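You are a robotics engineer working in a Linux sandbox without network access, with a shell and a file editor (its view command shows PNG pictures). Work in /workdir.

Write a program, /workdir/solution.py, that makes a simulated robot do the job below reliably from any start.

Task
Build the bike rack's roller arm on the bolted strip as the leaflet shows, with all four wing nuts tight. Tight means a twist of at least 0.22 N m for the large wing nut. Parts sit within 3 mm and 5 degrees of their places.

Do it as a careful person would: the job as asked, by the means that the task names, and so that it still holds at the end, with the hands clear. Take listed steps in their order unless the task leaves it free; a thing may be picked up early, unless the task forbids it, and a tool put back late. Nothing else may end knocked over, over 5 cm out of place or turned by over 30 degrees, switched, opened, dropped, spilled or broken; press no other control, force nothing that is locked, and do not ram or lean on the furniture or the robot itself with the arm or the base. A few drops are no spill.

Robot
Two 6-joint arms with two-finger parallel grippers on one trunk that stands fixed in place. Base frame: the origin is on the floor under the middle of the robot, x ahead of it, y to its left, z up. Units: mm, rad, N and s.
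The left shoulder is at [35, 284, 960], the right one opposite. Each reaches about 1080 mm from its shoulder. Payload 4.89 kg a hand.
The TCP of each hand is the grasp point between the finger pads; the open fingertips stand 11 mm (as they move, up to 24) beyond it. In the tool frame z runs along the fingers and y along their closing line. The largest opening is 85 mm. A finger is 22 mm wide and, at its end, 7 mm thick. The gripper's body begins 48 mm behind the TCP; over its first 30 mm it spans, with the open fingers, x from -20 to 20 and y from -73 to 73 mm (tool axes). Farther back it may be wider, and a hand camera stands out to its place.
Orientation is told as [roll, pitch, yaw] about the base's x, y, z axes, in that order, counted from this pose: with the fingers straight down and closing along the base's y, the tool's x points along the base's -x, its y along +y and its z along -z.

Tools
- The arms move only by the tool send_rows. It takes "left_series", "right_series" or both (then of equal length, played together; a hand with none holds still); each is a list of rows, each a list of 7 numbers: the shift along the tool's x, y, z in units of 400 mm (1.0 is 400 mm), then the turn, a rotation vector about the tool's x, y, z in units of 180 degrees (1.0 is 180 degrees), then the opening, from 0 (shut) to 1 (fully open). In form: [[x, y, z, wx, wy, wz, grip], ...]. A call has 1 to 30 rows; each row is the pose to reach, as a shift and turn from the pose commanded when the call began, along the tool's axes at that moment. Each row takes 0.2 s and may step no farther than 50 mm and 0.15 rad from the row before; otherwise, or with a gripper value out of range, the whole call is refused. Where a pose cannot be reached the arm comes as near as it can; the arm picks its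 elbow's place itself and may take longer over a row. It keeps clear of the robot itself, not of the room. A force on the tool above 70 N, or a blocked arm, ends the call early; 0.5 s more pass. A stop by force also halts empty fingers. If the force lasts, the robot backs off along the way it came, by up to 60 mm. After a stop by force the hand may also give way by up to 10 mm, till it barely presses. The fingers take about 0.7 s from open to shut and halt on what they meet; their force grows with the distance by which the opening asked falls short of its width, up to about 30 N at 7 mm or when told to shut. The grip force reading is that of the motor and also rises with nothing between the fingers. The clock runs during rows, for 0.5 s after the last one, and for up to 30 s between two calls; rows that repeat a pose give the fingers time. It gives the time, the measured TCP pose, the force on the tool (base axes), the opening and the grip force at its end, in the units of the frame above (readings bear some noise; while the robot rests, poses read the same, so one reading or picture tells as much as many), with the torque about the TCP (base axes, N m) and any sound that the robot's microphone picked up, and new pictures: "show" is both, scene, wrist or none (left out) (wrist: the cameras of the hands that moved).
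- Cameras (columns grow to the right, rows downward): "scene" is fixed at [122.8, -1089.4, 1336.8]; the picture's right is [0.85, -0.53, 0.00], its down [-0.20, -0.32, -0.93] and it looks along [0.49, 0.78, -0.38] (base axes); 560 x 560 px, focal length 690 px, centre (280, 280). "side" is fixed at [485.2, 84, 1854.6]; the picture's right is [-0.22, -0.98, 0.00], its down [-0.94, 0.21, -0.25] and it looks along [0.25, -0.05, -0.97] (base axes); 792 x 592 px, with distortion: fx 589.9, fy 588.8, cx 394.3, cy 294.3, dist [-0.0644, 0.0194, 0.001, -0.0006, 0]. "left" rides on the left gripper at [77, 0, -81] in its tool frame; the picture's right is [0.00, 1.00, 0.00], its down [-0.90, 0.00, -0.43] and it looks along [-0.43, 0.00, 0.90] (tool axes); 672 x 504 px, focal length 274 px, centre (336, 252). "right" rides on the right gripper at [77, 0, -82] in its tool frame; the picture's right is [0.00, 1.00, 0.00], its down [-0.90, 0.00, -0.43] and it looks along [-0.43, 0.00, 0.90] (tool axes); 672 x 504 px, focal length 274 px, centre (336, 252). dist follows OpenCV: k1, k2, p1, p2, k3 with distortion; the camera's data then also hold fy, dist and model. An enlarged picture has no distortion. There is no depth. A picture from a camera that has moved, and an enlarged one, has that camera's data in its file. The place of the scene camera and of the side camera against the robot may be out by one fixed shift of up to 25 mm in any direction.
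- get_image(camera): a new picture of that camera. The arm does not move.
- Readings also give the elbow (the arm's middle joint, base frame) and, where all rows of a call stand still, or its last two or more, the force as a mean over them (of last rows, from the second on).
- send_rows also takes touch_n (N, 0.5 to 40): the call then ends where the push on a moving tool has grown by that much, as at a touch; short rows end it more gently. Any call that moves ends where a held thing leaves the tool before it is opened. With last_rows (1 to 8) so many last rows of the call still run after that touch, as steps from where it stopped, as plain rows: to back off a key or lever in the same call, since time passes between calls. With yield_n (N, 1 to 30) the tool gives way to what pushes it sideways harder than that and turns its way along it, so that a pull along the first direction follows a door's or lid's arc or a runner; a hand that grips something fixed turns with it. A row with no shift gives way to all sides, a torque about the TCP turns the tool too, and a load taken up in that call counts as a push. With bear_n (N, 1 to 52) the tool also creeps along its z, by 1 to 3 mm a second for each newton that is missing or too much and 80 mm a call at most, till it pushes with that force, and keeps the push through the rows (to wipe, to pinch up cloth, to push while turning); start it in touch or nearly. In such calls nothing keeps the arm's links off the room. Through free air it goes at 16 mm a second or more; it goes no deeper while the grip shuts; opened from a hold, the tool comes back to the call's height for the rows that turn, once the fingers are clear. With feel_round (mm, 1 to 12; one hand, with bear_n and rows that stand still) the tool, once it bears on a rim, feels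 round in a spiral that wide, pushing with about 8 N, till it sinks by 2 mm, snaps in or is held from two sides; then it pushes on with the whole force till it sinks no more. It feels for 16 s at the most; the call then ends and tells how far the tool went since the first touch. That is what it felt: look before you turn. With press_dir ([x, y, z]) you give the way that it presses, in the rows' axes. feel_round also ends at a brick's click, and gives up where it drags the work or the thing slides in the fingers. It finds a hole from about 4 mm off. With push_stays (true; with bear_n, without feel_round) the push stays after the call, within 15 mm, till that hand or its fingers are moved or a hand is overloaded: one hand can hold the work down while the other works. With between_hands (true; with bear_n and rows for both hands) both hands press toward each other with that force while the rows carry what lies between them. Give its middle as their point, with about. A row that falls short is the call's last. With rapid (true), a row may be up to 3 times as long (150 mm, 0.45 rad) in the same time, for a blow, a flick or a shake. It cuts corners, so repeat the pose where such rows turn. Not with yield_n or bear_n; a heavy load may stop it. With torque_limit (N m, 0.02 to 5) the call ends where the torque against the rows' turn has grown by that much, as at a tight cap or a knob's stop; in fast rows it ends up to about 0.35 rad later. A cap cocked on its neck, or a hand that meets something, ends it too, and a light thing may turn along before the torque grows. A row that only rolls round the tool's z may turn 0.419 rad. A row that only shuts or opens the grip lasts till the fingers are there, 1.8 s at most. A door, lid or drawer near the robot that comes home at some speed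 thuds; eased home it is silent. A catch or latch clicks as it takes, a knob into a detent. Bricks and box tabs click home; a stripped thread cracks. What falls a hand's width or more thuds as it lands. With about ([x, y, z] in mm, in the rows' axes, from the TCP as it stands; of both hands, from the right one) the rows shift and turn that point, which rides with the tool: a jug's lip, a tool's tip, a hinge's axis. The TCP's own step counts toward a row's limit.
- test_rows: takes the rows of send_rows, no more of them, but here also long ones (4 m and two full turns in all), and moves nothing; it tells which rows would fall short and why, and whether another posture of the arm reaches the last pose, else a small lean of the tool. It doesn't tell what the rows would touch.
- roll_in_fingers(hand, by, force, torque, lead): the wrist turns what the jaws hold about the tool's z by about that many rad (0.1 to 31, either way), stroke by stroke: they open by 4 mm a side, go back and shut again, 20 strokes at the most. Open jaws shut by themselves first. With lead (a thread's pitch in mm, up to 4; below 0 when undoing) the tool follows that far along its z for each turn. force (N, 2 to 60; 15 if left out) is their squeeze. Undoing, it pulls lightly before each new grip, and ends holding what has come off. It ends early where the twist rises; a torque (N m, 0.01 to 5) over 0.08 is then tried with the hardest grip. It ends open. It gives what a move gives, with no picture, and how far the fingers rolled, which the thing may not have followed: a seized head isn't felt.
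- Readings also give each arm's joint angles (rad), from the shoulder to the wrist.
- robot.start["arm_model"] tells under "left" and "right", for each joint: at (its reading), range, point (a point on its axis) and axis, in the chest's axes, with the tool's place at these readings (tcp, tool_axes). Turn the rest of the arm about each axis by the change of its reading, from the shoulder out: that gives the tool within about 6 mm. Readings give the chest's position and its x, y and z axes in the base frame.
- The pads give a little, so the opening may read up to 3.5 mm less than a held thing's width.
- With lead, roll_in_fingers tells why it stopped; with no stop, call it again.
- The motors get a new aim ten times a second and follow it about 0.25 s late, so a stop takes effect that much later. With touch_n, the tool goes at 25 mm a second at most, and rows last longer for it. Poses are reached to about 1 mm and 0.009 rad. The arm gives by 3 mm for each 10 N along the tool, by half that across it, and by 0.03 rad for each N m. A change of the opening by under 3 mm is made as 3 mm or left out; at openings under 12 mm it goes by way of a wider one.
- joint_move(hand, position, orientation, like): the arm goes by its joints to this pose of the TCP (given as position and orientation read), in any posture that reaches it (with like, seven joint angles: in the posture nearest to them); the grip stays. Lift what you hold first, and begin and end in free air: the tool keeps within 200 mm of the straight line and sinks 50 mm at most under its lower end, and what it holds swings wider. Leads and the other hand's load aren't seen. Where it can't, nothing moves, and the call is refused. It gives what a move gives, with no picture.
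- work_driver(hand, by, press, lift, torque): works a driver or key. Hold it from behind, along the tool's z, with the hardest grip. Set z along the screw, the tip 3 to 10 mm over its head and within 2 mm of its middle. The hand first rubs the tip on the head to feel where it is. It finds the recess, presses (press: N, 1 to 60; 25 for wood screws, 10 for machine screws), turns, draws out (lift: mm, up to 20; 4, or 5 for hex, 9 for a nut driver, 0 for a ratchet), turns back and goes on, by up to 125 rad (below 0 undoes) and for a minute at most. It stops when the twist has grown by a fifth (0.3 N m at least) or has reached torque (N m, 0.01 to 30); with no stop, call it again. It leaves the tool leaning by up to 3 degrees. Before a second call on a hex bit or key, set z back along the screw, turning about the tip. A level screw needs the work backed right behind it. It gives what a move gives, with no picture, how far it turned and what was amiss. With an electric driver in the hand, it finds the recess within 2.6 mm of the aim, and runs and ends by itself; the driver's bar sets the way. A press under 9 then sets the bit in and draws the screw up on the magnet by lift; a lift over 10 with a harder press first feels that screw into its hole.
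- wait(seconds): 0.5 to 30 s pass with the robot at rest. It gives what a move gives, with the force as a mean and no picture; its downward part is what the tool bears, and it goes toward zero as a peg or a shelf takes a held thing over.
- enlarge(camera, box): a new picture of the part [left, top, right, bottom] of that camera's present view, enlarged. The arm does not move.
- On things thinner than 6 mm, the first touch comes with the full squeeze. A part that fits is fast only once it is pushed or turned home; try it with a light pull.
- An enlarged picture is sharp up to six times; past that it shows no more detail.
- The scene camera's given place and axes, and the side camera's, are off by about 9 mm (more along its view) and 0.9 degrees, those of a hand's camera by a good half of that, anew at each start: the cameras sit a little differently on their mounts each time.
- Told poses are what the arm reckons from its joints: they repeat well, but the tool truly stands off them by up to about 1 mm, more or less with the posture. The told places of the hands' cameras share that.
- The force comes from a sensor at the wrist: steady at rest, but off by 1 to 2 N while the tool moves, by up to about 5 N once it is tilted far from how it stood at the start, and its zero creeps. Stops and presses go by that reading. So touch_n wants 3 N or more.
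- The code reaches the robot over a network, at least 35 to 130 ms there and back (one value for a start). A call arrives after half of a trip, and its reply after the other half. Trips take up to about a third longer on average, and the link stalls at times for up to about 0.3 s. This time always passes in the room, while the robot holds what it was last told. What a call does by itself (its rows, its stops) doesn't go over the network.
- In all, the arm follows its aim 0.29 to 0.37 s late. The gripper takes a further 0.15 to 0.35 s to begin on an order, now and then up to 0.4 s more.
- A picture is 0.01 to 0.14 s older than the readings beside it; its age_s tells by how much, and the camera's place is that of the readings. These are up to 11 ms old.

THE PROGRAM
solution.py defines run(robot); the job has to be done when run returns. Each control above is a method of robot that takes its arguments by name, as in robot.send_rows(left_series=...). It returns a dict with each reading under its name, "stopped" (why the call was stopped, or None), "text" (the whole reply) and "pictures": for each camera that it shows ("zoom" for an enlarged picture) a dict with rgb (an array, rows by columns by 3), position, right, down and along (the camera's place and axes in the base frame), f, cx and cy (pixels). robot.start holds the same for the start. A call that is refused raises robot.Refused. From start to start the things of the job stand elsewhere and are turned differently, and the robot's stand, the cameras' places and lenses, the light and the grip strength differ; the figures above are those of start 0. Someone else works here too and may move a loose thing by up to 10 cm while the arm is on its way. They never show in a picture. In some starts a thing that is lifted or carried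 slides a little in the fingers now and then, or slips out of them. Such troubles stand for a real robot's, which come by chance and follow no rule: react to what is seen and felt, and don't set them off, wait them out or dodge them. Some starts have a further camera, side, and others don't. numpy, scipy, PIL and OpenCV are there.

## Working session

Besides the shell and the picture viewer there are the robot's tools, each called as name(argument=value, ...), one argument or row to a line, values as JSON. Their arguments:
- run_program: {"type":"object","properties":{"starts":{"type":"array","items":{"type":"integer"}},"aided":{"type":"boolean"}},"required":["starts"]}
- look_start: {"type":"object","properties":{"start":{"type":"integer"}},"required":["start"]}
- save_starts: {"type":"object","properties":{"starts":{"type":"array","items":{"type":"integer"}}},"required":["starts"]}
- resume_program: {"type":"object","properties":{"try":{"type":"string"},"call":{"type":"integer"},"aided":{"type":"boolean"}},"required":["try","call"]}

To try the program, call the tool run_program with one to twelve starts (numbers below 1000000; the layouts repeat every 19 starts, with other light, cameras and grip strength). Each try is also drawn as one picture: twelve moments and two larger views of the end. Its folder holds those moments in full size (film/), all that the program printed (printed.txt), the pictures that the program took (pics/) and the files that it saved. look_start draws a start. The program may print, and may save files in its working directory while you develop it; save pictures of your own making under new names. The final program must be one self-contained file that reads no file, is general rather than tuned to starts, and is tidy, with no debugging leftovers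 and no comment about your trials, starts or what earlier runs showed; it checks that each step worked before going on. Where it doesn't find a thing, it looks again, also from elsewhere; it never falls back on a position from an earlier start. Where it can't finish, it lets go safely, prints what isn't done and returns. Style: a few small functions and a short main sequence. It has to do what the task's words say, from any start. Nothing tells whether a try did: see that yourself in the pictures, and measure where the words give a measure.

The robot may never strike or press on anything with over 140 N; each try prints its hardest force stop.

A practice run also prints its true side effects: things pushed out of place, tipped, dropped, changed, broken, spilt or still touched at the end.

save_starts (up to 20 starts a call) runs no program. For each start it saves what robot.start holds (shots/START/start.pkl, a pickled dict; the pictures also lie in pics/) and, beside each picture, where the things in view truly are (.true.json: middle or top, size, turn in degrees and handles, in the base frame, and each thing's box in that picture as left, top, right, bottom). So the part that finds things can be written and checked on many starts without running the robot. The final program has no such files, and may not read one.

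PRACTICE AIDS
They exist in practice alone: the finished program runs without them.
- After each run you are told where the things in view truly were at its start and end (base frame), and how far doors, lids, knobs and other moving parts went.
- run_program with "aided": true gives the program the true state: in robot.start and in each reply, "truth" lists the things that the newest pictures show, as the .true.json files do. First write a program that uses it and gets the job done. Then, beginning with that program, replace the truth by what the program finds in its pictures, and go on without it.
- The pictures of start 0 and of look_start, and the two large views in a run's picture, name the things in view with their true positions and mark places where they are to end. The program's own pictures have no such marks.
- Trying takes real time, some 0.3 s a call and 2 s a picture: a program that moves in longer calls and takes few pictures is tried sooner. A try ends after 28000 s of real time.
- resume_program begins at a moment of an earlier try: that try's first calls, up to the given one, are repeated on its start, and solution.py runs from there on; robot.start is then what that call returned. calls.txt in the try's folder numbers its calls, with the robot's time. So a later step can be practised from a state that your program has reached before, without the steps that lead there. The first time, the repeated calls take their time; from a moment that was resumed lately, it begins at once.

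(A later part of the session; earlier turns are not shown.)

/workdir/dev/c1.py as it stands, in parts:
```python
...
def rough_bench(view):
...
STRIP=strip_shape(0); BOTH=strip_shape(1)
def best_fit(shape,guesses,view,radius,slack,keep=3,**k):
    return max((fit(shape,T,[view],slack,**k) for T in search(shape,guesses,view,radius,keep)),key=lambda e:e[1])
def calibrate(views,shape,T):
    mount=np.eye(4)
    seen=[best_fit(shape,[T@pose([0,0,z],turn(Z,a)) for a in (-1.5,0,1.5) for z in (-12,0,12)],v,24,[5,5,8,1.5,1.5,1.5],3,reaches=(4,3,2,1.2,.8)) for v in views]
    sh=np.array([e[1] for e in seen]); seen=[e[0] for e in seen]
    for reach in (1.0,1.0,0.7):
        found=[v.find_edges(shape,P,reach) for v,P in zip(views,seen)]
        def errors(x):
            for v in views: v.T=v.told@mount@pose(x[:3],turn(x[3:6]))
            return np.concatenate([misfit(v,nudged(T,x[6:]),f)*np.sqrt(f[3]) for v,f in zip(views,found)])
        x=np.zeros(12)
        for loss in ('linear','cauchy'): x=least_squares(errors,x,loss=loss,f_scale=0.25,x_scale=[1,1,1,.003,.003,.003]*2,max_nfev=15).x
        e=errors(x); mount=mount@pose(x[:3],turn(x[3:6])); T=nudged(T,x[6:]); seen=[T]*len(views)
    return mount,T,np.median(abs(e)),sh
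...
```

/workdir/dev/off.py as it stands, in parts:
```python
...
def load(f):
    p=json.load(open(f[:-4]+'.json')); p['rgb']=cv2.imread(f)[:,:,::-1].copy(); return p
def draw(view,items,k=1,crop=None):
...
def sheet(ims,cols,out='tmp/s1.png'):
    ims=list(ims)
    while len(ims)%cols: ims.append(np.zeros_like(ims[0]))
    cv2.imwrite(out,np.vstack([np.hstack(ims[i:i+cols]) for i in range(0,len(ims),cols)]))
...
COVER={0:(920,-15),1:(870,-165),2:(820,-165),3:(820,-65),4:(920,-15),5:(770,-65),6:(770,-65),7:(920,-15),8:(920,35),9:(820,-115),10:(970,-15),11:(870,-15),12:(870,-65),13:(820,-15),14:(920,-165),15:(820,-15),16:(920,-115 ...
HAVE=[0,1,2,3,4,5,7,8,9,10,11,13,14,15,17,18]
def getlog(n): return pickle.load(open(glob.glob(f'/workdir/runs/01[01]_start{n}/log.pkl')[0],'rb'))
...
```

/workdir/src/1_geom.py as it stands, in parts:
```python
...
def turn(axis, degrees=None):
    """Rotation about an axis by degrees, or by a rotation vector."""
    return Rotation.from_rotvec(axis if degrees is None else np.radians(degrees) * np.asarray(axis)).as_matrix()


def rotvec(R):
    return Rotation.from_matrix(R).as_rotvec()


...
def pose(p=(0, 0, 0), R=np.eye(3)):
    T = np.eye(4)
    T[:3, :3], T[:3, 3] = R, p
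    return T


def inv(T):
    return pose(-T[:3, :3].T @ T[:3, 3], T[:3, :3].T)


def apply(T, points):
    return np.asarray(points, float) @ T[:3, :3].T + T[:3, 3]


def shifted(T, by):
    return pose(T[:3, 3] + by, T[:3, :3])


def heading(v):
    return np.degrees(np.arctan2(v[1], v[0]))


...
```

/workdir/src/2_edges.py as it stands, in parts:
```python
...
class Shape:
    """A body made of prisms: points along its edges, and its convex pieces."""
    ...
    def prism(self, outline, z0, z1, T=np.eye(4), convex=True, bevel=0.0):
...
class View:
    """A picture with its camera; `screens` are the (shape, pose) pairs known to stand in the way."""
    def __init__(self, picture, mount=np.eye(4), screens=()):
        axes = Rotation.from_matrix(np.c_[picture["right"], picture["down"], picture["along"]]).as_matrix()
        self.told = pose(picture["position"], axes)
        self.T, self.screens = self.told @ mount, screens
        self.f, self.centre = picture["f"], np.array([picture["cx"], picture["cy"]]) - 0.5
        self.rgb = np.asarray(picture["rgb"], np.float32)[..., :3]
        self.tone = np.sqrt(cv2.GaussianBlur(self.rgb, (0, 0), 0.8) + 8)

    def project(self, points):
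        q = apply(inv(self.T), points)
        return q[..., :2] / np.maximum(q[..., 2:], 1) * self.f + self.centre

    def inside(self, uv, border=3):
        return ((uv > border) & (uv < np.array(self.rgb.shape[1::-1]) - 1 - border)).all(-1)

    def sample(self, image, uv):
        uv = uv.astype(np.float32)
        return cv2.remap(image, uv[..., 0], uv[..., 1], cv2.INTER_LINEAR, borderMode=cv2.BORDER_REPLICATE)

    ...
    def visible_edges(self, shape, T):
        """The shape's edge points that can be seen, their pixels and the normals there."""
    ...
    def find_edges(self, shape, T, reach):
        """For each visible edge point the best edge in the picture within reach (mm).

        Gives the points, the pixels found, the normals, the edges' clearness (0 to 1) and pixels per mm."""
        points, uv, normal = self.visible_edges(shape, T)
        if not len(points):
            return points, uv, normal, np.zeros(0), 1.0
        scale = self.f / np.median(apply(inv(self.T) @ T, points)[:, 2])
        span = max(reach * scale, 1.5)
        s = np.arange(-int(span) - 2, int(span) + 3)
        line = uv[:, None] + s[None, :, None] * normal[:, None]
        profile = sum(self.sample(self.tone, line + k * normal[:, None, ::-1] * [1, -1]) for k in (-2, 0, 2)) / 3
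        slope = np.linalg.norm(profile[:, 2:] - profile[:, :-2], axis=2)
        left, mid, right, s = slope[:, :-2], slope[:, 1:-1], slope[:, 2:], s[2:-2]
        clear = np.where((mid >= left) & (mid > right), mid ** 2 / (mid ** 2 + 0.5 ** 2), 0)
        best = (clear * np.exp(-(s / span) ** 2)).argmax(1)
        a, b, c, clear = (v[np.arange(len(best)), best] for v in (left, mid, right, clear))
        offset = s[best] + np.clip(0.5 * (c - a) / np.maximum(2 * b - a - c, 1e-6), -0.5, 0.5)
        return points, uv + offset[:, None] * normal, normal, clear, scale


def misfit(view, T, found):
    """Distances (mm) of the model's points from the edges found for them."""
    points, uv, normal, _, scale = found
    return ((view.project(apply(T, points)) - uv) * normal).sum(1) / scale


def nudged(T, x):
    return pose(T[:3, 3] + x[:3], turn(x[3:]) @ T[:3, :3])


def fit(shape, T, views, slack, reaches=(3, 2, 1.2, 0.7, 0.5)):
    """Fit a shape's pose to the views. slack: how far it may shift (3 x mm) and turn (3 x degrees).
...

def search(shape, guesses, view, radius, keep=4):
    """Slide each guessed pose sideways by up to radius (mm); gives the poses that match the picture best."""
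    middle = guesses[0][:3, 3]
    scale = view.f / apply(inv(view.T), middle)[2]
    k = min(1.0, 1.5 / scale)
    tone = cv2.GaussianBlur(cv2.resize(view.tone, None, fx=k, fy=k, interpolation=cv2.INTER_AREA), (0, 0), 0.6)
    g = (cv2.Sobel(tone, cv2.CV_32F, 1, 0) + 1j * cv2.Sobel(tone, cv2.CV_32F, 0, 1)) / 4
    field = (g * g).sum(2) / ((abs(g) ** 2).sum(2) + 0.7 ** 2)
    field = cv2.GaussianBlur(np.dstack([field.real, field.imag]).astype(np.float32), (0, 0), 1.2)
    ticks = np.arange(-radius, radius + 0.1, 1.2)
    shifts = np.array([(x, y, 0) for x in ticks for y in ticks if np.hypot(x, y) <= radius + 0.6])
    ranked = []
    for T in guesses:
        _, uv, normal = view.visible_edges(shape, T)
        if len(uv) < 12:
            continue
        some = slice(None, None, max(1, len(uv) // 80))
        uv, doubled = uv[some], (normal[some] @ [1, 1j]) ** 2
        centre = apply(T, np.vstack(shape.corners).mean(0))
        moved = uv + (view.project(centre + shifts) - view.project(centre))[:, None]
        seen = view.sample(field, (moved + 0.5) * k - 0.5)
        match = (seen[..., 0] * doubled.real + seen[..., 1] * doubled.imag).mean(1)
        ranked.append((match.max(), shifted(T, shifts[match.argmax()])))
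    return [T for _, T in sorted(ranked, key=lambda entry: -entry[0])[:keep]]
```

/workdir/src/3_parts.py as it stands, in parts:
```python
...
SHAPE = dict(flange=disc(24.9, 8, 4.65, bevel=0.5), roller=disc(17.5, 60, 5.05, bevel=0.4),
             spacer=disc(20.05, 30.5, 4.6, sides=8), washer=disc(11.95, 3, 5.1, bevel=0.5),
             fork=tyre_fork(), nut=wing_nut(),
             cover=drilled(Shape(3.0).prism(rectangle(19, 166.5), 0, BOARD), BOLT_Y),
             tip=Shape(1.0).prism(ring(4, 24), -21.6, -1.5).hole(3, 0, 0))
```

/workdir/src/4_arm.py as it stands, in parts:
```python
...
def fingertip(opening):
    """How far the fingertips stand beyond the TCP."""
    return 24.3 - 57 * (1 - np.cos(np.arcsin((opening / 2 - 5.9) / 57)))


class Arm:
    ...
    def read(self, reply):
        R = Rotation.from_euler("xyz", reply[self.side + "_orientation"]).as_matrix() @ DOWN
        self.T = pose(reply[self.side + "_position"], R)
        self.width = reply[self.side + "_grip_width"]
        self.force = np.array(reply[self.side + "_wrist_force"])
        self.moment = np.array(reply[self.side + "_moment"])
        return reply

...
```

View /workdir/tmp/s1.png

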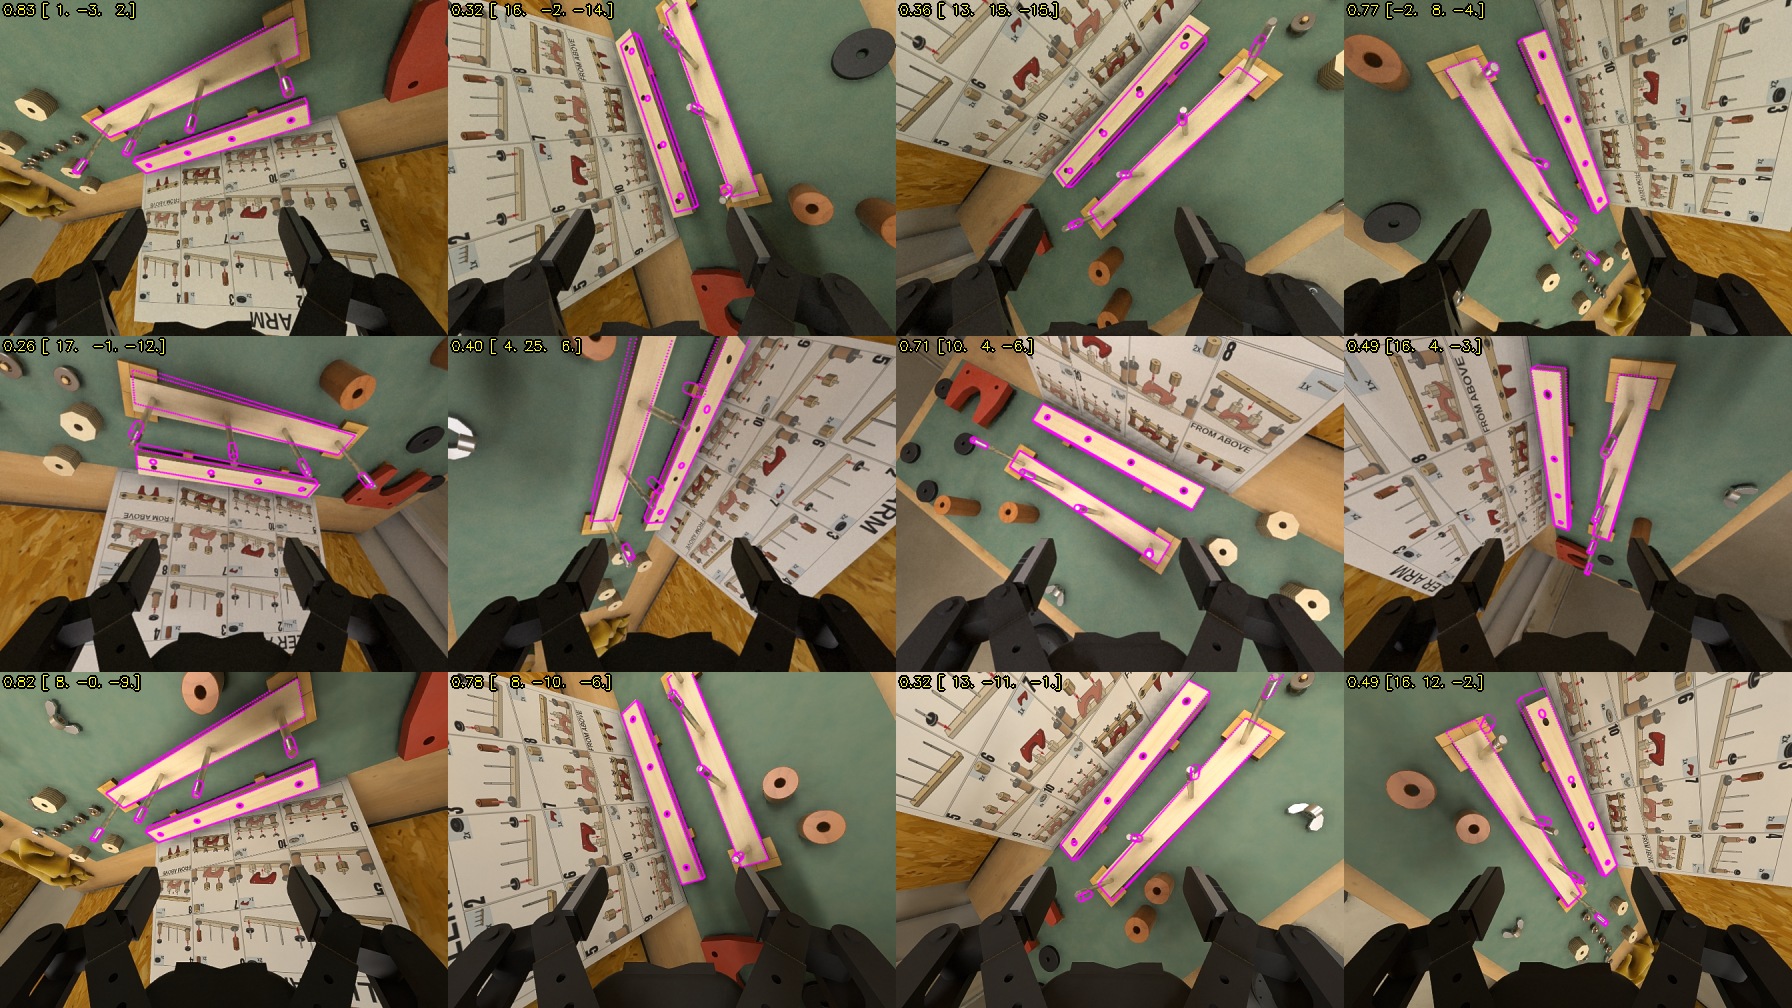

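```bash
cd /workdir; python3 - <<'E'
s=open('src/2_edges.py').read()
i=s.index('def search(')
s=s[:i]+'''def search(shape, guesses, view, radius, keep=4):
    """Slide each guessed pose sideways by up to radius (mm); gives the poses that match the picture best."""
    camera, corners = inv(view.T), apply(guesses[0], np.vstack(shape.corners))
    scale = view.f / max(apply(camera, corners.mean(0))[2], 30)
    box = view.project(corners)
    margin = 1.3 * scale * (radius + 25)
    low = np.clip(box.min(0) - margin, 0, view.size - 20).astype(int)
    high = np.clip(box.max(0) + margin, low + 20, view.size).astype(int)
    k = min(1.0, 1.5 / scale)
    tone = cv2.resize(view.tone[low[1]:high[1], low[0]:high[0]], None, fx=k, fy=k, interpolation=cv2.INTER_AREA)
    tone = cv2.GaussianBlur(tone, (0, 0), 0.6)
    g = (cv2.Sobel(tone, cv2.CV_32F, 1, 0) + 1j * cv2.Sobel(tone, cv2.CV_32F, 0, 1)) / 4
    field = (g * g).sum(2) / ((abs(g) ** 2).sum(2) + 0.7 ** 2)
    field = cv2.GaussianBlur(np.dstack([field.real, field.imag]).astype(np.float32), (0, 0), 1.2)
    ticks = np.arange(-(radius // 1.3), radius // 1.3 + 1) * 1.3
    shifts = np.array([(x, y, 0) for x in ticks for y in ticks if np.hypot(x, y) <= radius + 0.6])
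    ranked = []
    for T in guesses:
        points, _, normal = view.visible_edges(shape, T)
        if len(points) < 12:
            continue
        some = np.linspace(0, len(points) - 1, min(len(points), 60 + len(points) // 5)).astype(int)
        doubled = (normal[some] @ [1, 1j]) ** 2
        weight = np.exp(3 * (doubled[:, None] / doubled).real).sum(1) ** -0.5  # rare directions count more
        q = (apply(camera @ T, points[some]) + (shifts @ camera[:3, :3].T)[:, None]).astype(np.float32)
        seen = view.sample(field, (q[..., :2] / q[..., 2:] * view.f + view.centre - low + 0.5) * k - 0.5)
        match = (seen[..., 0] * doubled.real + seen[..., 1] * doubled.imag) @ weight / weight.sum()
        ranked.append((match.max(), shifted(T, shifts[match.argmax()])))
    return [T for _, T in sorted(ranked, key=lambda entry: -entry[0])[:keep]]


'''
s=s.replace("""        self.tone = np.sqrt(""","""        self.size = np.array(self.rgb.shape[1::-1])
        self.tone = np.sqrt(""").replace("(uv < np.array(self.rgb.shape[1::-1]) - 1 - border)","(uv < self.size - 1 - border)")
open('src/2_edges.py','w').write(s)
s=open('dev/c1.py').read()
i=s.index('def calibrate'); 
s=s[:i]+'''def calibrate(views,T):
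    mount=np.eye(4); shapes=[STRIP,SHAPE['cover']]; places=[np.eye(4),pose([100,0,12])]
    seen=[best_fit(BOTH,[T@pose([0,0,z],turn(Z,a)) for a in (-1.5,0,1.5) for z in (-12,0,12)],v,26,[5,5,8,1.5,1.5,1.5],4,reaches=(4,3,2,1.2,.8)) for v in views]
    sh=np.array([e[1] for e in seen]); seen=[[e[0]@P for P in places] for e in seen]; poses=[T@P for P in places]
    for reach in (1.0,2.0,1.0,0.7):
        found=[[v.find_edges(s,P,reach) for s,P in zip(shapes,row)] for v,row in zip(views,seen)]
        def errors(x):
            for v in views: v.T=v.told@mount@pose(x[:3],turn(x[3:6]))
            now=[nudged(T,d) for T,d in zip(poses,x[6:].reshape(-1,6))]
            return np.concatenate([misfit(v,T,f)*np.sqrt(f[3]) for v,row in zip(views,found) for T,f in zip(now,row)])
        x=np.zeros(18)
        for loss in ('soft_l1','cauchy'): x=least_squares(errors,x,loss=loss,f_scale=0.25,x_scale=[1,1,1,.003,.003,.003]*3,max_nfev=15).x
        e=errors(x); mount=mount@pose(x[:3],turn(x[3:6])); poses=[nudged(T,d) for T,d in zip(poses,x[6:].reshape(-1,6))]; seen=[poses]*len(views)
    return mount,poses,np.median(abs(e)),sh
if __name__=='__main__':
  out={}
  for n in HAVE:
    log=getlog(n); t0=time.time(); B,q=rough_bench(View(log[0][3])); c=np.array([*COVER[n],752.])-[100,0,0]
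    print(n,end='')
    for side in ('left','right'):
        V=[View(p) for tag,s,T,p in log if s==side and tag=='cal']; t0=time.time()
        M,(P,C),e,sh=calibrate(V,B); t1=time.time()-t0
        print(' |',M[:3,3].round(1),(C[:3,3]-c-[100,0,12]).round(1),np.degrees(rotvec(C[:3,:3])).round(1),'strip',((inv(C)@P)[:3,3]+[100,0,12]).round(1),round(heading((inv(C)@P)[:,0]),2),f'e{e:.2f} sh{sh.min():.2f}',end='')
        out[n,side]=M,P,C
    print(f' t{t1:.1f}')
  pickle.dump(out,open('tmp/cal.pkl','wb'))
'''
open('dev/c1.py','w').write(s)
E
python3 dev/c1.py | sed 's/  */ /g'
```

```text
0 | [ -0.7 2.2 -10.7] [-0.8 0.1 -1.1] [-0.3 -0.5 0.1] strip [-0.6 -0.4 1.6] 0.18 e0.18 sh0.82 | [-3.1 2.3 2.5] [-2.4 1.4 -1.8] [ 0. -0.7 0.2] strip [-0.1 -0.2 1.8] -0.03 e0.21 sh0.70 t1.5
1 | [-0.9 -3.2 -7.7] [-0. 1.2 -2.3] [-0.5 -0.9 -0.1] strip [-0.8 -0.7 2.8] 0.26 e0.17 sh0.75 | [ 0.3 2.5 -5. ] [ 0.5 -0.1 0.9] [ 0.1 -0.5 -0.1] strip [-0.3 -0.3 1.5] -0.06 e0.20 sh0.72 t1.6
2 | [ 2.2 2.9 -4.5] [ 1.3 0.8 -0.4] [-0.1 -0.6 -0.3] strip [-0.6 -0.3 1.9] 0.15 e0.16 sh0.79 | [-4.7 0.2 7.5] [ 0.8 -0.6 -0.4] [ 0.2 -1.5 -0.3] strip [-0.2 -0.1 2.6] -0.06 e0.21 sh0.62 t1.7
3 | [-4.2 -1.8 5.9] [ 1.3 -0.9 0.4] [-0.2 -1.5 -0.3] strip [-0.2 -0.5 2.3] 0.13 e0.15 sh0.71 | [ 5.1 3.2 -10.2] [ 0.5 -2.5 -0.3] [-0.2 -0.8 -0.2] strip [-0.2 -0.4 1.6] -0.0 e0.20 sh0.72 t1.5
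4 | [ 7. 0.8 -2.9] [-1.8 0.2 -1.3] [-0. -0.6 -0.2] strip [-0.5 -0.3 1.5] 0.09 e0.15 sh0.81 | [-3. 1.1 3.1] [-1.4 1.4 -0.8] [-0. -0.3 0. ] strip [-0.2 -0.1 0.8] 0.0 e0.14 sh0.77 t1.2
5 | [ 2.5 -2.5 1.1] [-0.6 -0.9 -1.2] [-0.2 -0.5 -0.2] strip [-0.5 -0.4 1.4] 0.15 e0.16 sh0.81 | [-2.5 1.9 2.2] [-1.6 -0.4 -0.6] [-0.1 -0.9 0. ] strip [-0.6 -0.1 2.2] 0.04 e0.17 sh0.72 t1.4
7 | [ 0.2 -0.7 -2.2] [-0.7 0.1 -1.8] [-0.5 -1.1 0.2] strip [-0.5 -0.7 2.4] 0.15 e0.19 sh0.73 | [-0. 3.3 -0.9] [-0.7 1.7 0.5] [-0.2 -0.9 0.2] strip [-0.2 -0.4 1.8] 0.09 e0.20 sh0.68 t1.4
8 | [ 4.8 -6.7 -6.5] [-0. 0.5 -0.2] [ 0.3 -1.3 -0.5] strip [-0.3 -0.1 1.9] 0.0 e0.19 sh0.76 | [-3.9 -1.2 -5.1] [ 0.8 0.3 -0.1] [ 0.1 -0.3 -0.1] strip [-0.3 0.2 0.7] -0.03 e0.16 sh0.77 t1.3
9 | [3.2 5. 2.2] [ 0.7 -1.4 -0.4] [-0.5 -0.7 -0. ] strip [-0.5 -0.5 1.8] 0.2 e0.16 sh0.77 | [3.6 2.1 2.3] [ 1.9 -0.6 -2. ] [ 0.1 -1.5 -0.2] strip [-0.4 -0.2 3.1] -0.06 e0.20 sh0.58 t1.4
10 | [0.6 4.4 6.6] [-0.8 -0.9 -0.3] [ 0.3 -0.6 -0.1] strip [-0.3 0.4 1.2] -0.06 e0.15 sh0.80 | [ 0.8 -1.1 -7.2] [-0.1 -0. 0.5] [ 0.1 -1.1 0. ] strip [-0.3 -0. 2.1] 0.02 e0.19 sh0.71 t1.2
11 | [-3.4 -1. 6.8] [ 0.6 1.8 -0.7] [-0.2 -0.7 -0.2] strip [-0.4 -0.4 1.5] 0.09 e0.18 sh0.78 | [-2.6 2.2 1. ] [-0.6 0.2 -0.6] [-0.1 -0. 0.2] strip [-0.1 -0. 0.4] -0.04 e0.17 sh0.76 t1.1
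13 | [-0.3 -4.5 -1.7] [-1.8 0.3 0.4] [ 0.3 -1.6 -0.6] strip [-0. -0.3 2.1] 0.08 e0.19 sh0.71 | [0.8 0.6 6.5] [-0.5 0.5 -0. ] [-0. -1.1 0.3] strip [-0.2 0.1 2. ] -0.09 e0.21 sh0.67 t1.4
14 | [ 7.9 -4.2 -5. ] [ 0.1 1.4 -0.3] [-0.4 -1.1 -0.2] strip [-0.6 -0.6 2.5] 0.23 e0.18 sh0.76 | [ -0.1 -1.1 -13.3] [ 0.6 1.1 -2.2] [-0.1 -0.5 0.1] strip [-0.5 -0.2 1.4] 0.02 e0.18 sh0.73 t1.3
15 | [-1.4 -0.5 2.9] [-0.5 0.7 0.4] [-0. -1.3 0. ] strip [-0.4 -0.1 2.3] -0.0 e0.19 sh0.75 | [-1.2 -5.3 5.1] [ 1.3 1.9 -0.1] [ 0. -1.7 0.1] strip [-0.9 -0.2 3.3] -0.02 e0.22 sh0.67 t1.3
17 | [ 6.8 -3.9 0.4] [-0.4 0.5 -1.5] [-0.4 -1. 0.1] strip [-1. -0.6 3. ] 0.2 e0.16 sh0.77 | [ 5.6 -0.7 -6.3] [ 0.2 1.4 -1. ] [ 0.1 -1.3 -0.3] strip [-0.9 -0.1 4.2] 0.11 e0.17 sh0.59 t1.4
18 | [ 0.2 -1. -11.8] [ 2.4 0.1 -1.7] [-0.1 -0.9 -0.2] strip [-0.4 -0.5 1.8] 0.14 e0.19 sh0.77 | [-2.7 -2.5 -3. ] [ 1.6 -0.1 0.7] [ 0.3 -1.2 -0.6] strip [0.1 0. 2. ] 0.02 e0.21 sh0.62 t1.3
```

```bash
cd /workdir; cat > tmp/t.py <<'E'
__name__='x'
exec(open('dev/c1.py').read())
for g in (0.5,1.0,1.5,2.2):
  print('gamma',g)
  for n,side in ((17,'right'),(2,'right'),(15,'right'),(11,'right'),(1,'left')):
    log=getlog(n); B,q=rough_bench(View(log[0][3])); c=np.array([*COVER[n],752.])-[100,0,0]
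    V=[View(p) for tag,s,T,p in log if s==side and tag=='cal']
    for v in V: v.tone=cv2.GaussianBlur((v.rgb/128)**g/g*5.8,(0,0),0.8)
    M,(P,C),e,sh=calibrate(V,B)
    print(' |',M[:3,3].round(1),(C[:3,3]-c-[100,0,12]).round(1),np.degrees(rotvec(C[:3,:3])).round(1),np.degrees(rotvec(P[:3,:3])).round(1),'strip',((inv(C)@P)[:3,3]+[100,0,12]).round(1),round(heading((inv(C)@P)[:,0]),2),f'e{e:.2f} sh{sh.min():.2f}')
E
python3 tmp/t.py | sed 's/  */ /g'
```

```text
gamma 0.5
 | [ 5.6 -0.8 -6.7] [ 0.1 1.3 -0.8] [ 0.1 -1.1 -0.2] [ 0.2 -0.2 -0.1] strip [-0.8 -0.1 3.7] 0.08 e0.17 sh0.62
 | [-5.3 0.6 7.2] [ 0.6 -0.5 -0.4] [ 0. -1.3 -0. ] [ 0. -0.1 -0. ] strip [-0.5 -0.2 2.7] -0.02 e0.21 sh0.64
 | [-1.3 -5.4 5. ] [1.2 1.8 0. ] [ 0. -1.5 0.2] [ 0. -0.2 0.1] strip [-0.7 -0.2 2.7] -0.02 e0.23 sh0.69
 | [-2.7 2.1 1. ] [-0.7 0.2 -0.7] [-0.1 0.4 0.2] [-0.1 0.2 0.2] strip [ 0.1 0. -0.4] -0.03 e0.14 sh0.79
 | [-0.9 -3.2 -7.7] [-0.1 1.1 -2.3] [-0.5 -0.5 -0. ] [-0.1 0.2 0.2] strip [-0.7 -0.6 2.1] 0.25 e0.18 sh0.77
gamma 1.0
 | [ 5.4 -1. -7.8] [-0.3 0.8 -0.3] [ 0.3 -0.9 -0.1] [ 0.2 -0. -0.1] strip [-0.7 0.2 2.7] -0.04 e0.18 sh0.67
 | [-5.2 0.5 7.1] [ 0.7 -0.6 -0.5] [ 0.1 -1.1 -0.1] [ 0.1 0. -0.1] strip [-0.5 -0.1 2.2] -0.01 e0.19 sh0.69
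 | [-1.2 -5.4 4.9] [1. 1.8 0.2] [ 0. -1.2 0.1] [ 0. -0.2 0.1] strip [-0.5 -0.2 2. ] -0.02 e0.20 sh0.72
 | [-2.6 2.1 1. ] [-0.6 0.2 -0.7] [-0.1 0.2 0.2] [-0.1 0.1 0.2] strip [-0. 0.1 -0.1] -0.03 e0.14 sh0.79
 | [-0.9 -3.2 -7.7] [-0.1 1. -2.3] [-0.4 -0.4 -0. ] [-0.1 0.2 0.2] strip [-0.6 -0.5 1.8] 0.22 e0.17 sh0.77
gamma 1.5
 | [ 5.3 -1.3 -7.8] [-0.5 0.9 -0.2] [ 0.3 -0.5 -0.1] [ 0.3 -0. -0.1] strip [-0.4 0.1 1.6] -0.02 e0.15 sh0.71
 | [-5. 0.5 7. ] [ 0.7 -0.7 -0.5] [ 0.2 -0.7 -0.2] [ 0.2 0.1 -0.2] strip [-0.4 0. 1.6] -0.01 e0.16 sh0.72
 | [-1.2 -5.4 4.8] [0.9 1.7 0.2] [ 0. -1. 0.1] [ 0.1 -0.3 0.1] strip [-0.4 -0.1 1.6] -0.01 e0.18 sh0.74
 | [-2.5 2.1 1. ] [-0.6 0.2 -0.7] [-0.1 0.1 0.1] [-0.1 0.1 0.1] strip [-0.1 0.1 0.2] -0.03 e0.14 sh0.78
 | [-0.9 -3.2 -7.6] [-0.2 0.9 -2.2] [-0.4 -0.2 -0. ] [-0.1 0.2 0.2] strip [-0.5 -0.4 1.4] 0.18 e0.16 sh0.77
gamma 2.2
 | [ 5.1 -1.5 -7.9] [-0.6 1. -0.2] [ 0.3 -0. -0.1] [ 0.3 0.1 -0.1] strip [-0.1 0.1 0.5] -0.0 e0.10 sh0.71
 | [-5. 0.4 7. ] [ 0.7 -0.8 -0.7] [ 0.2 -0.3 -0.3] [ 0.2 0.1 -0.3] strip [-0.2 0.2 0.8] -0.0 e0.10 sh0.71
 | [-1.2 -5.4 4.7] [0.9 1.7 0.3] [ 0.1 -0.7 0.1] [ 0.1 -0.2 0.1] strip [-0.2 -0. 1. ] -0.01 e0.13 sh0.75
 | [-2.5 2.1 1. ] [-0.5 0.2 -0.7] [-0.1 0. 0.1] [-0.1 0.1 0.1] strip [-0.1 0.1 0.3] -0.03 e0.13 sh0.77
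 | [-1. -3.1 -7.5] [-0.3 0.8 -2.2] [-0.3 0. -0. ] [-0.1 0.2 0.1] strip [-0.4 -0.3 0.8] 0.13 e0.12 sh0.74
```

```bash
cd /workdir; python3 - <<'E'
s=open('src/2_edges.py').read()
s=s.replace("""        self.tone = np.sqrt(cv2.GaussianBlur(self.rgb, (0, 0), 0.8) + 8)
""","""        self.light = cv2.GaussianBlur((self.rgb / 255) ** 2.2, (0, 0), 0.8)
        self.tone = np.sqrt(255 * self.light ** (1 / 2.2) + 8)
""")
s=s.replace("""        profile = sum(self.sample(self.tone, line + k * normal[:, None, ::-1] * [1, -1]) for k in (-2, 0, 2)) / 3
""","""        profile = sum(self.sample(self.light, line + k * normal[:, None, ::-1] * [1, -1]) for k in (-2, 0, 2)) / 3
        profile *= 3.6 * (profile.mean(1, keepdims=True) + 0.003) ** -0.77
""")
open('src/2_edges.py','w').write(s)
E
python3 dev/c1.py | sed 's/  */ /g' | cut -c1-230
```

```text
0 | [ -0.8 2.1 -10.7] [-1. -0.1 -1.1] [-0.1 -0.4 0. ] strip [-0.4 -0.1 1. ] 0.09 e0.13 sh0.79 | [-2.6 2.9 1.6] [-2.5 1. -1.6] [ 0.2 0.2 -0.1] strip [-0.2 0. 0.6] -0.03 e0.10 sh0.77 t1.2
1 | [-1. -3.2 -7.5] [-0.2 0.8 -2.2] [-0.3 -0.1 0. ] strip [-0.4 -0.3 1. ] 0.15 e0.13 sh0.77 | [ 0.2 2.4 -5. ] [ 0.5 -0.2 0.7] [ 0.1 -0.1 -0.1] strip [-0.2 -0. 0.4] -0.02 e0.12 sh0.75 t1.2
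2 | [ 2.2 2.8 -4.3] [ 1.2 0.6 -0.4] [ 0.1 -0.4 -0.3] strip [-0.4 -0.1 1.1] 0.08 e0.12 sh0.79 | [-5. 0.4 7. ] [ 0.7 -0.8 -0.7] [ 0.2 -0.3 -0.3] strip [-0.3 0.1 0.7] -0.0 e0.11 sh0.71 t1.3
3 | [-4.2 -1.7 5.6] [ 1.2 -1.1 0.2] [-0.2 -0.3 -0.3] strip [-0.3 -0.2 0.6] 0.09 e0.12 sh0.77 | [ 5. 3.2 -10.4] [ 0.3 -2.7 -0.4] [-0.2 -0.1 -0.1] strip [-0.1 -0.1 0.3] -0.0 e0.13 sh0.77 t1.2
4 | [ 6.9 0.8 -3.2] [-2.1 0.1 -1. ] [ 0. -0.3 -0.1] strip [-0.3 -0.1 0.8] 0.04 e0.12 sh0.80 | [-2.9 1.3 2.8] [-1.5 1.4 -0.7] [ 0. -0.1 -0. ] strip [-0.1 -0.1 0.5] 0.0 e0.10 sh0.78 t1.2
5 | [ 2.4 -2.6 1.2] [-0.7 -1.1 -1.2] [-0. -0.3 -0.3] strip [-0.3 -0.2 0.8] 0.08 e0.12 sh0.80 | [-2.7 1.7 2. ] [-1.8 -0.4 -0.6] [-0.1 -0.1 0. ] strip [-0.1 0. 0.6] 0.02 e0.09 sh0.77 t1.3
7 | [-0.1 -1. -2. ] [-0.6 -0.3 -2.2] [-0.5 -0. 0.5] strip [-0.2 -0.2 0.4] 0.08 e0.13 sh0.77 | [-0.3 3.5 -1.9] [-1.1 1.3 0.9] [-0.1 -0.1 0.3] strip [ 0.1 -0.1 0.1] 0.0 e0.11 sh0.77 t1.3
8 | [ 4.7 -6.8 -6.6] [ 0.1 0.5 -0.7] [ 0.2 -0.3 -0.5] strip [-0.2 -0.1 0.5] 0.02 e0.12 sh0.78 | [-3.9 -1.2 -5.1] [ 0.8 0.3 -0.2] [ 0.1 -0.1 -0.1] strip [-0.2 0.1 0.5] -0.01 e0.12 sh0.78 t1.3
9 | [3.1 5. 2.2] [ 0.5 -1.7 -0.2] [-0.4 -0.1 0.1] strip [-0.3 -0.2 0.7] 0.09 e0.12 sh0.77 | [3.3 3.3 1.2] [ 0.9 -1. -1.2] [-0.1 -0.2 -0.1] strip [-0.1 0.1 0.5] -0.01 e0.14 sh0.75 t1.4
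10 | [0.7 4.2 6.9] [-0.6 -0.7 -0.9] [ 0.2 -0.3 -0.3] strip [-0.3 -0. 0.7] 0.02 e0.12 sh0.78 | [ 0.9 -1. -7.8] [-0.2 -0.2 0.5] [ 0.2 -0.3 -0.1] strip [-0.2 0.1 0.6] -0.01 e0.10 sh0.77 t1.4
11 | [-3.3 -1. 6.9] [ 0.5 1.6 -0.8] [-0. -0.3 -0.1] strip [-0.2 -0.1 0.6] 0.04 e0.12 sh0.78 | [-2.5 2. 1. ] [-0.5 0.2 -0.8] [-0.1 -0. 0.1] strip [-0.1 0. 0.5] -0.03 e0.13 sh0.77 t1.4
13 | [-0.1 -4.6 -1.7] [-1.7 0.1 -0.2] [ 0.3 -0.4 -0.6] strip [-0.2 0. 0.6] 0.06 e0.15 sh0.76 | [1. 0.5 6.4] [-0.4 0.7 -0.4] [ 0. -0.1 0.1] strip [-0.1 0.1 0.4] -0.01 e0.11 sh0.76 t1.4
14 | [ 7.8 -4.2 -5. ] [-0.2 1. -0.1] [-0.2 -0.3 -0.1] strip [-0.4 -0.1 0.9] 0.11 e0.14 sh0.78 | [ 0. -1.1 -13.7] [ 0.1 0.9 -1.7] [-0.1 -0.1 0.1] strip [-0.1 -0.1 0.4] 0.01 e0.12 sh0.75 t1.3
15 | [-1.4 -0.7 3.2] [-0.4 0.7 -0.2] [-0.1 -0.5 -0.1] strip [-0.3 -0.1 0.8] 0.03 e0.14 sh0.78 | [-1.1 -5.4 4.7] [0.9 1.7 0.3] [ 0.1 -0.6 0.1] strip [-0.2 -0. 0.8] -0.01 e0.12 sh0.74 t1.5
17 | [ 6.7 -4. 0.4] [-0.7 0.2 -1.4] [-0.2 -0.3 0. ] strip [-0.5 -0.2 1.3] 0.12 e0.12 sh0.79 | [ 5.1 -1.5 -7.9] [-0.6 1. -0.2] [ 0.3 -0.1 -0.1] strip [-0.1 0.1 0.5] -0.0 e0.10 sh0.71 t1.5
18 | [ 0.1 -1.1 -12. ] [ 2.3 -0.1 -1.6] [-0.1 -0.2 -0.1] strip [-0.3 -0.2 0.6] 0.1 e0.12 sh0.78 | [-4.3 -1.8 -3.3] [1.2 0. 0.3] [ 0.1 -0.4 0.1] strip [-0. 0. 0.6] -0.03 e0.15 sh0.77 t1.4
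```

```bash
cd /workdir; cat > dev/c2.py <<'E'
exec(open('dev/off.py').read())
CAL=pickle.load(open('tmp/cal.pkl','rb'))
def eye_of(log,side):
    E=[(T,View(p).told) for tag,s,T,p in log if s==side and tag!='tile']
    A=np.vstack([np.c_[T[:3,:3],np.eye(3)] for T,C in E]); b=np.concatenate([C[:3,3]-T[:3,3] for T,C in E])
    x=np.linalg.lstsq(A,b,rcond=None)[0]
    return pose(x[:3],Rotation.from_matrix([(inv(T)@C)[:3,:3] for T,C in E]).mean().as_matrix())
def pads(w,hx=11,th=7,dz=0,r=3,L=37.5,dy=0):
    t=fingertip(w)+dz; s=Shape(1.0)
    a=np.radians([0,22.5,45,67.5,90]); corner=np.c_[hx-r+r*np.cos(a),t-r+r*np.sin(a)]
    out=np.vstack([[(hx,t-L)],corner,corner[::-1]*[-1,1],[(-hx,t-L)]])
    for y in (w/2+dy+th,-w/2-dy): s.prism(out,0,th,pose([0,y,0],np.c_[X,Z,-Y]))
    return s
if __name__=='__main__':
    ims=[]
    for n,side,k in ((11,'right',0),(5,'left',3)):
        log=getlog(n); E=eye_of(log,side)@CAL[n,side][0]; print(E[:3,3])
        v=View([p for tag,s,T,p in log if s==side and tag=='cal'][k]); v.T=E
        v.rgb=255*(v.rgb/255)**.6
        a=draw(v,[(pads(85.1),np.eye(4))],5); b=draw(v,[],5)
        ims+=[np.hstack([x[1400:2100,750:1250],x[1400:2100,2100:2600]])[::,::] for x in (b,a)]
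    sheet([cv2.resize(i,None,fx=.8,fy=.8,interpolation=cv2.INTER_AREA) for i in ims],2)
E
python3 dev/c2.py
```

```text
[ 74.61  -2.48 -80.55]
[ 78.56   2.35 -78.87]
```

View /workdir/tmp/s1.png

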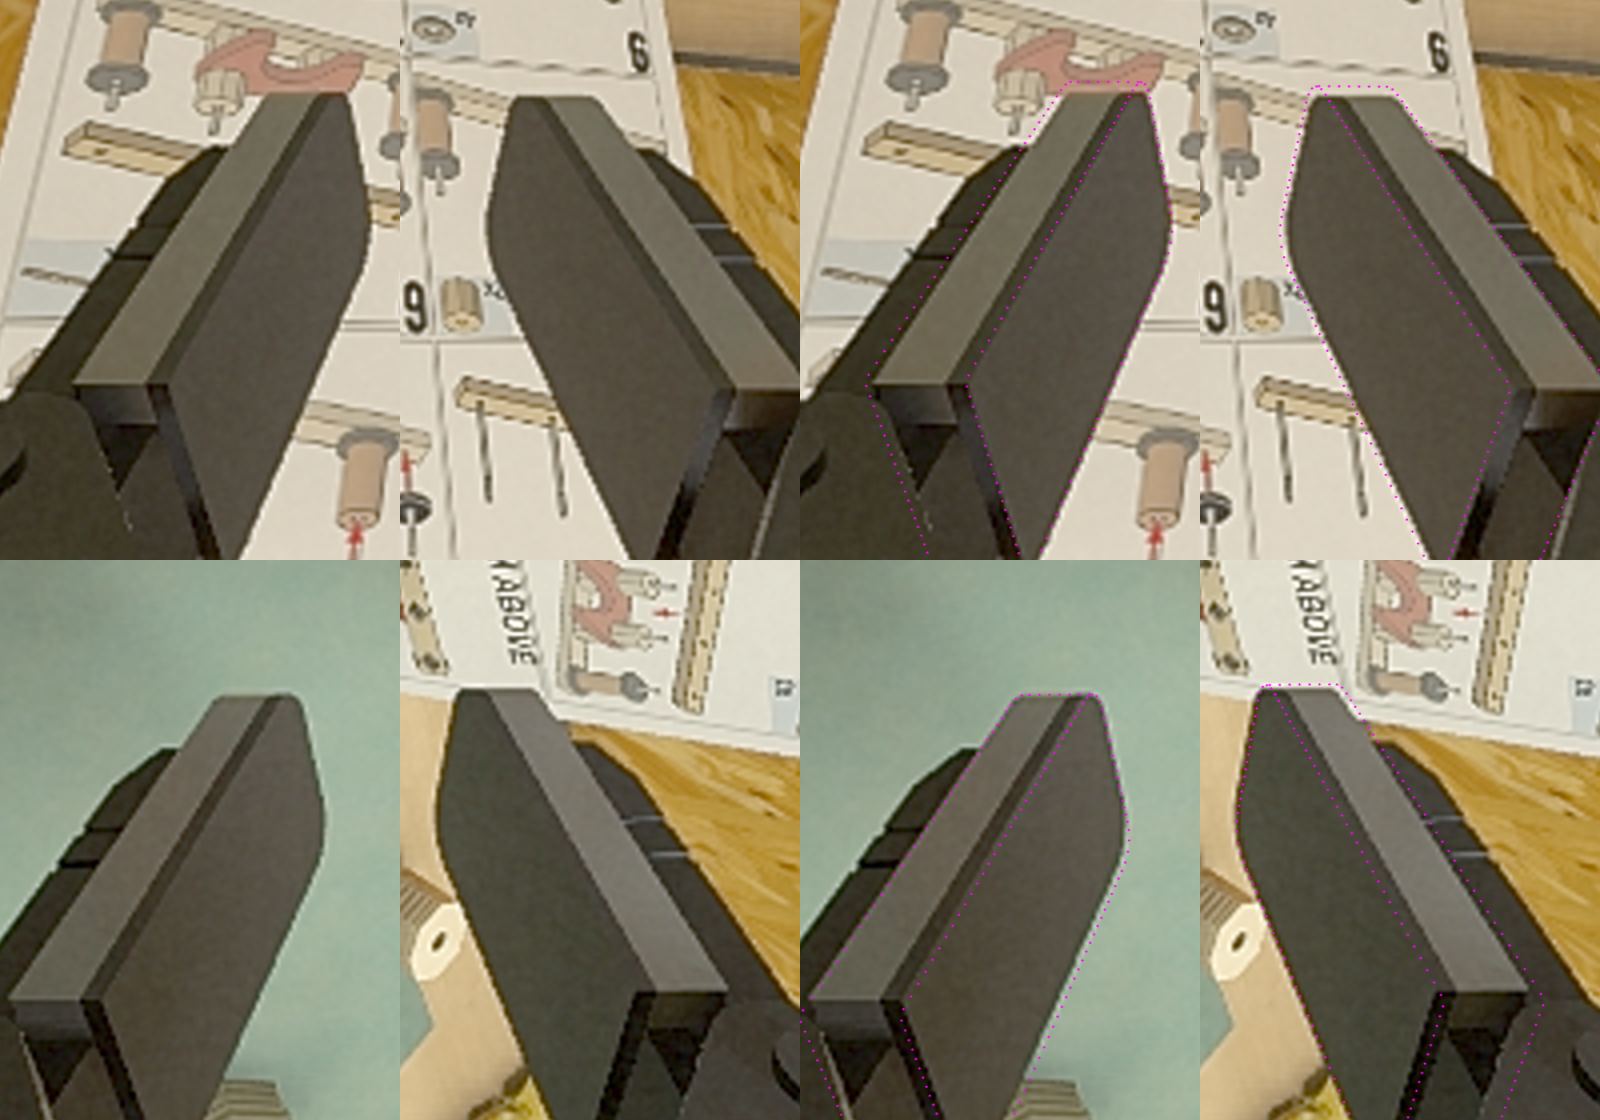

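```bash
cd /workdir; cat > dev/c3.py <<'E'
__name__='x'
exec(open('dev/c2.py').read())
def pads(w,g):
    hx,th,dz,r,L,dy,bev,bx=g
    t=fingertip(w)+dz; s=Shape(1.0)
    a=np.radians([0,30,60,90])
    for sg in (1,-1):
        for y0,y1,inset in ((0,bev,bx),(bev,th,0)):
            corner=np.c_[hx-r+(r-inset)*np.cos(a),t-r+(r-inset)*np.sin(a)]
            out=np.vstack([[(hx-inset,t-L)],corner,corner[::-1]*[-1,1],[(inset-hx,t-L)]])
            s.prism(out,y0,y1,pose([0,sg*(w/2+dy),0],np.c_[-sg*X,Z,sg*Y]))
    return s
def keep(s,w,g):
    e=s.edges; t=fingertip(w); y=abs(e[:,1])-w/2-g[5]
    ok=((y<0.01)|((y>g[6]-.01)&(e[:,0]>0)&(abs(e[:,7]*e[:,1])+abs(e[:,10]*e[:,1])>-1)))
    ok&=~((y>g[1]-.01)&(e[:,2]<t-12))&~((e[:,2]<t-g[4]+.6+g[2])&(e[:,0]<g[0]-.01))
    return ok
D=[]
for n in HAVE:
    log=getlog(n)
    for side in ('left','right'):
        E=eye_of(log,side)@CAL[n,side][0]
        V=[View(p) for tag,s,T,p in log if s==side and tag in('cal','half')][::2]
        for v in V: v.T=E; v.rgb=None; v.tone=None
        D.append(V)
g=np.array([11,6.7,-.4,3,37.5,0,1.3,0.3]); w=85.1
S=pads(w,g); K=keep(S,w,g); ALL=S.edges.copy(); S.edges=ALL[K]
P=[fit(S,np.eye(4),V,[2,2,2,1,1,1],(1.5,1,.7,.5)) for V in D]
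X6=np.array([np.r_[T[:3,3],np.degrees(rotvec(T[:3,:3])),s] for T,s in P]); print(X6.mean(0),X6.std(0))
# residual by edge class
R=[]
for V,(T,s) in zip(D,P):
    for v in V:
        f=v.find_edges(S,T,0.7); e=misfit(v,T,f); R.append(np.c_[f[0],e*np.sign(1),f[3],f[2]])
R=np.vstack(R); R=R[R[:,1]>0]
key=np.round(R[:,:3]*[1,2,.2]).astype(int)
U,I=np.unique(key,axis=0,return_inverse=True)
for k,u in enumerate(U):
    r=R[I.ravel()==k]
    if len(r)>150: print(r[:,:3].mean(0).round(1),'n',r[:,5:].mean(0).round(1),'e',np.median(r[:,3]).round(2),'sd',r[:,3].std().round(2),'clear',r[:,4].mean().round(2))
E
python3 dev/c3.py
```

```text
[ 0.58 -0.08  0.41 -0.03 -0.28  0.02  0.65] [0.21 0.18 0.52 0.04 0.08 0.33 0.03]
[-10.7  42.5 -24.4] n [-0.9  0.4] e -0.29 sd 0.1 clear 0.97
[-10.7  42.5 -20.3] n [-0.9  0.4] e -0.26 sd 0.13 clear 0.93
[-10.7  42.5 -15.3] n [-0.9  0.4] e -0.24 sd 0.11 clear 0.96
[-10.7  42.5 -10.2] n [-0.9  0.4] e -0.22 sd 0.11 clear 0.96
[-10.7  42.5  -5.1] n [-0.9  0.4] e -0.2 sd 0.09 clear 0.97
[-10.7  42.5  -0.1] n [-0.9  0.4] e -0.17 sd 0.09 clear 0.96
[-10.7  42.5   5. ] n [-0.9  0.4] e -0.1 sd 0.11 clear 0.96
[-6.  42.6 10.3] n [-1.  -0.2] e -0.02 sd 0.09 clear 0.98
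[-4.  42.6 10.3] n [-1.  -0.2] e -0.03 sd 0.08 clear 0.94
[-2.  42.6 10.3] n [-1.  -0.2] e -0.03 sd 0.11 clear 0.94
[ 0.  42.6 10.3] n [-1.  -0.2] e -0.02 sd 0.13 clear 0.92
[ 2.  42.6 10.3] n [-1.  -0.2] e -0.02 sd 0.12 clear 0.92
[ 4.  42.6 10.3] n [-1.  -0.2] e -0.01 sd 0.12 clear 0.95
[ 6.  42.6 10.3] n [-1.  -0.2] e 0.02 sd 0.11 clear 0.97
[10.  43.9  9.6] n [-0.4 -0.9] e 0.57 sd 0.39 clear 0.15
[ 10.7  42.5 -24.4] n [ 0.9 -0.5] e 0.07 sd 0.1 clear 0.53
[ 10.7  42.5 -20.3] n [ 0.9 -0.5] e 0.07 sd 0.11 clear 0.49
[ 10.7  42.5 -15.3] n [ 0.9 -0.5] e 0.08 sd 0.14 clear 0.46
[ 10.7  42.5 -10.2] n [ 0.9 -0.5] e 0.12 sd 0.15 clear 0.4
[10.7 42.5 -5.1] n [ 0.9 -0.5] e 0.18 sd 0.14 clear 0.38
[10.7 42.5 -0.1] n [ 0.9 -0.5] e 0.18 sd 0.14 clear 0.36
[10.7 42.5  5. ] n [ 0.9 -0.5] e 0.18 sd 0.24 clear 0.29
[ 10.9  43.8 -24.7] n [ 0.9 -0.5] e -0.01 sd 0.11 clear 0.97
[ 10.9  43.8 -20.3] n [ 0.9 -0.5] e -0.09 sd 0.11 clear 0.97
[ 10.9  43.8 -15.3] n [ 0.9 -0.5] e -0.1 sd 0.1 clear 0.97
[ 10.9  43.8 -10.2] n [ 0.9 -0.5] e -0.11 sd 0.1 clear 0.97
[10.9 43.8 -5.1] n [ 0.9 -0.5] e -0.11 sd 0.1 clear 0.97
[10.9 43.8 -0.1] n [ 0.9 -0.5] e -0.1 sd 0.1 clear 0.97
[10.9 43.8  5. ] n [ 0.9 -0.5] e -0.05 sd 0.23 clear 0.87
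[10.7 43.9  8.3] n [ 0.7 -0.7] e 0.55 sd 0.32 clear 0.34
[11.  49.2  1. ] n [ 0.8 -0.6] e 0.31 sd 0.14 clear 0.82
[11.  49.2  5. ] n [ 0.8 -0.6] e 0.34 sd 0.16 clear 0.78
[10.8 49.2  8.3] n [ 0.6 -0.8] e 0.57 sd 0.32 clear 0.17
```

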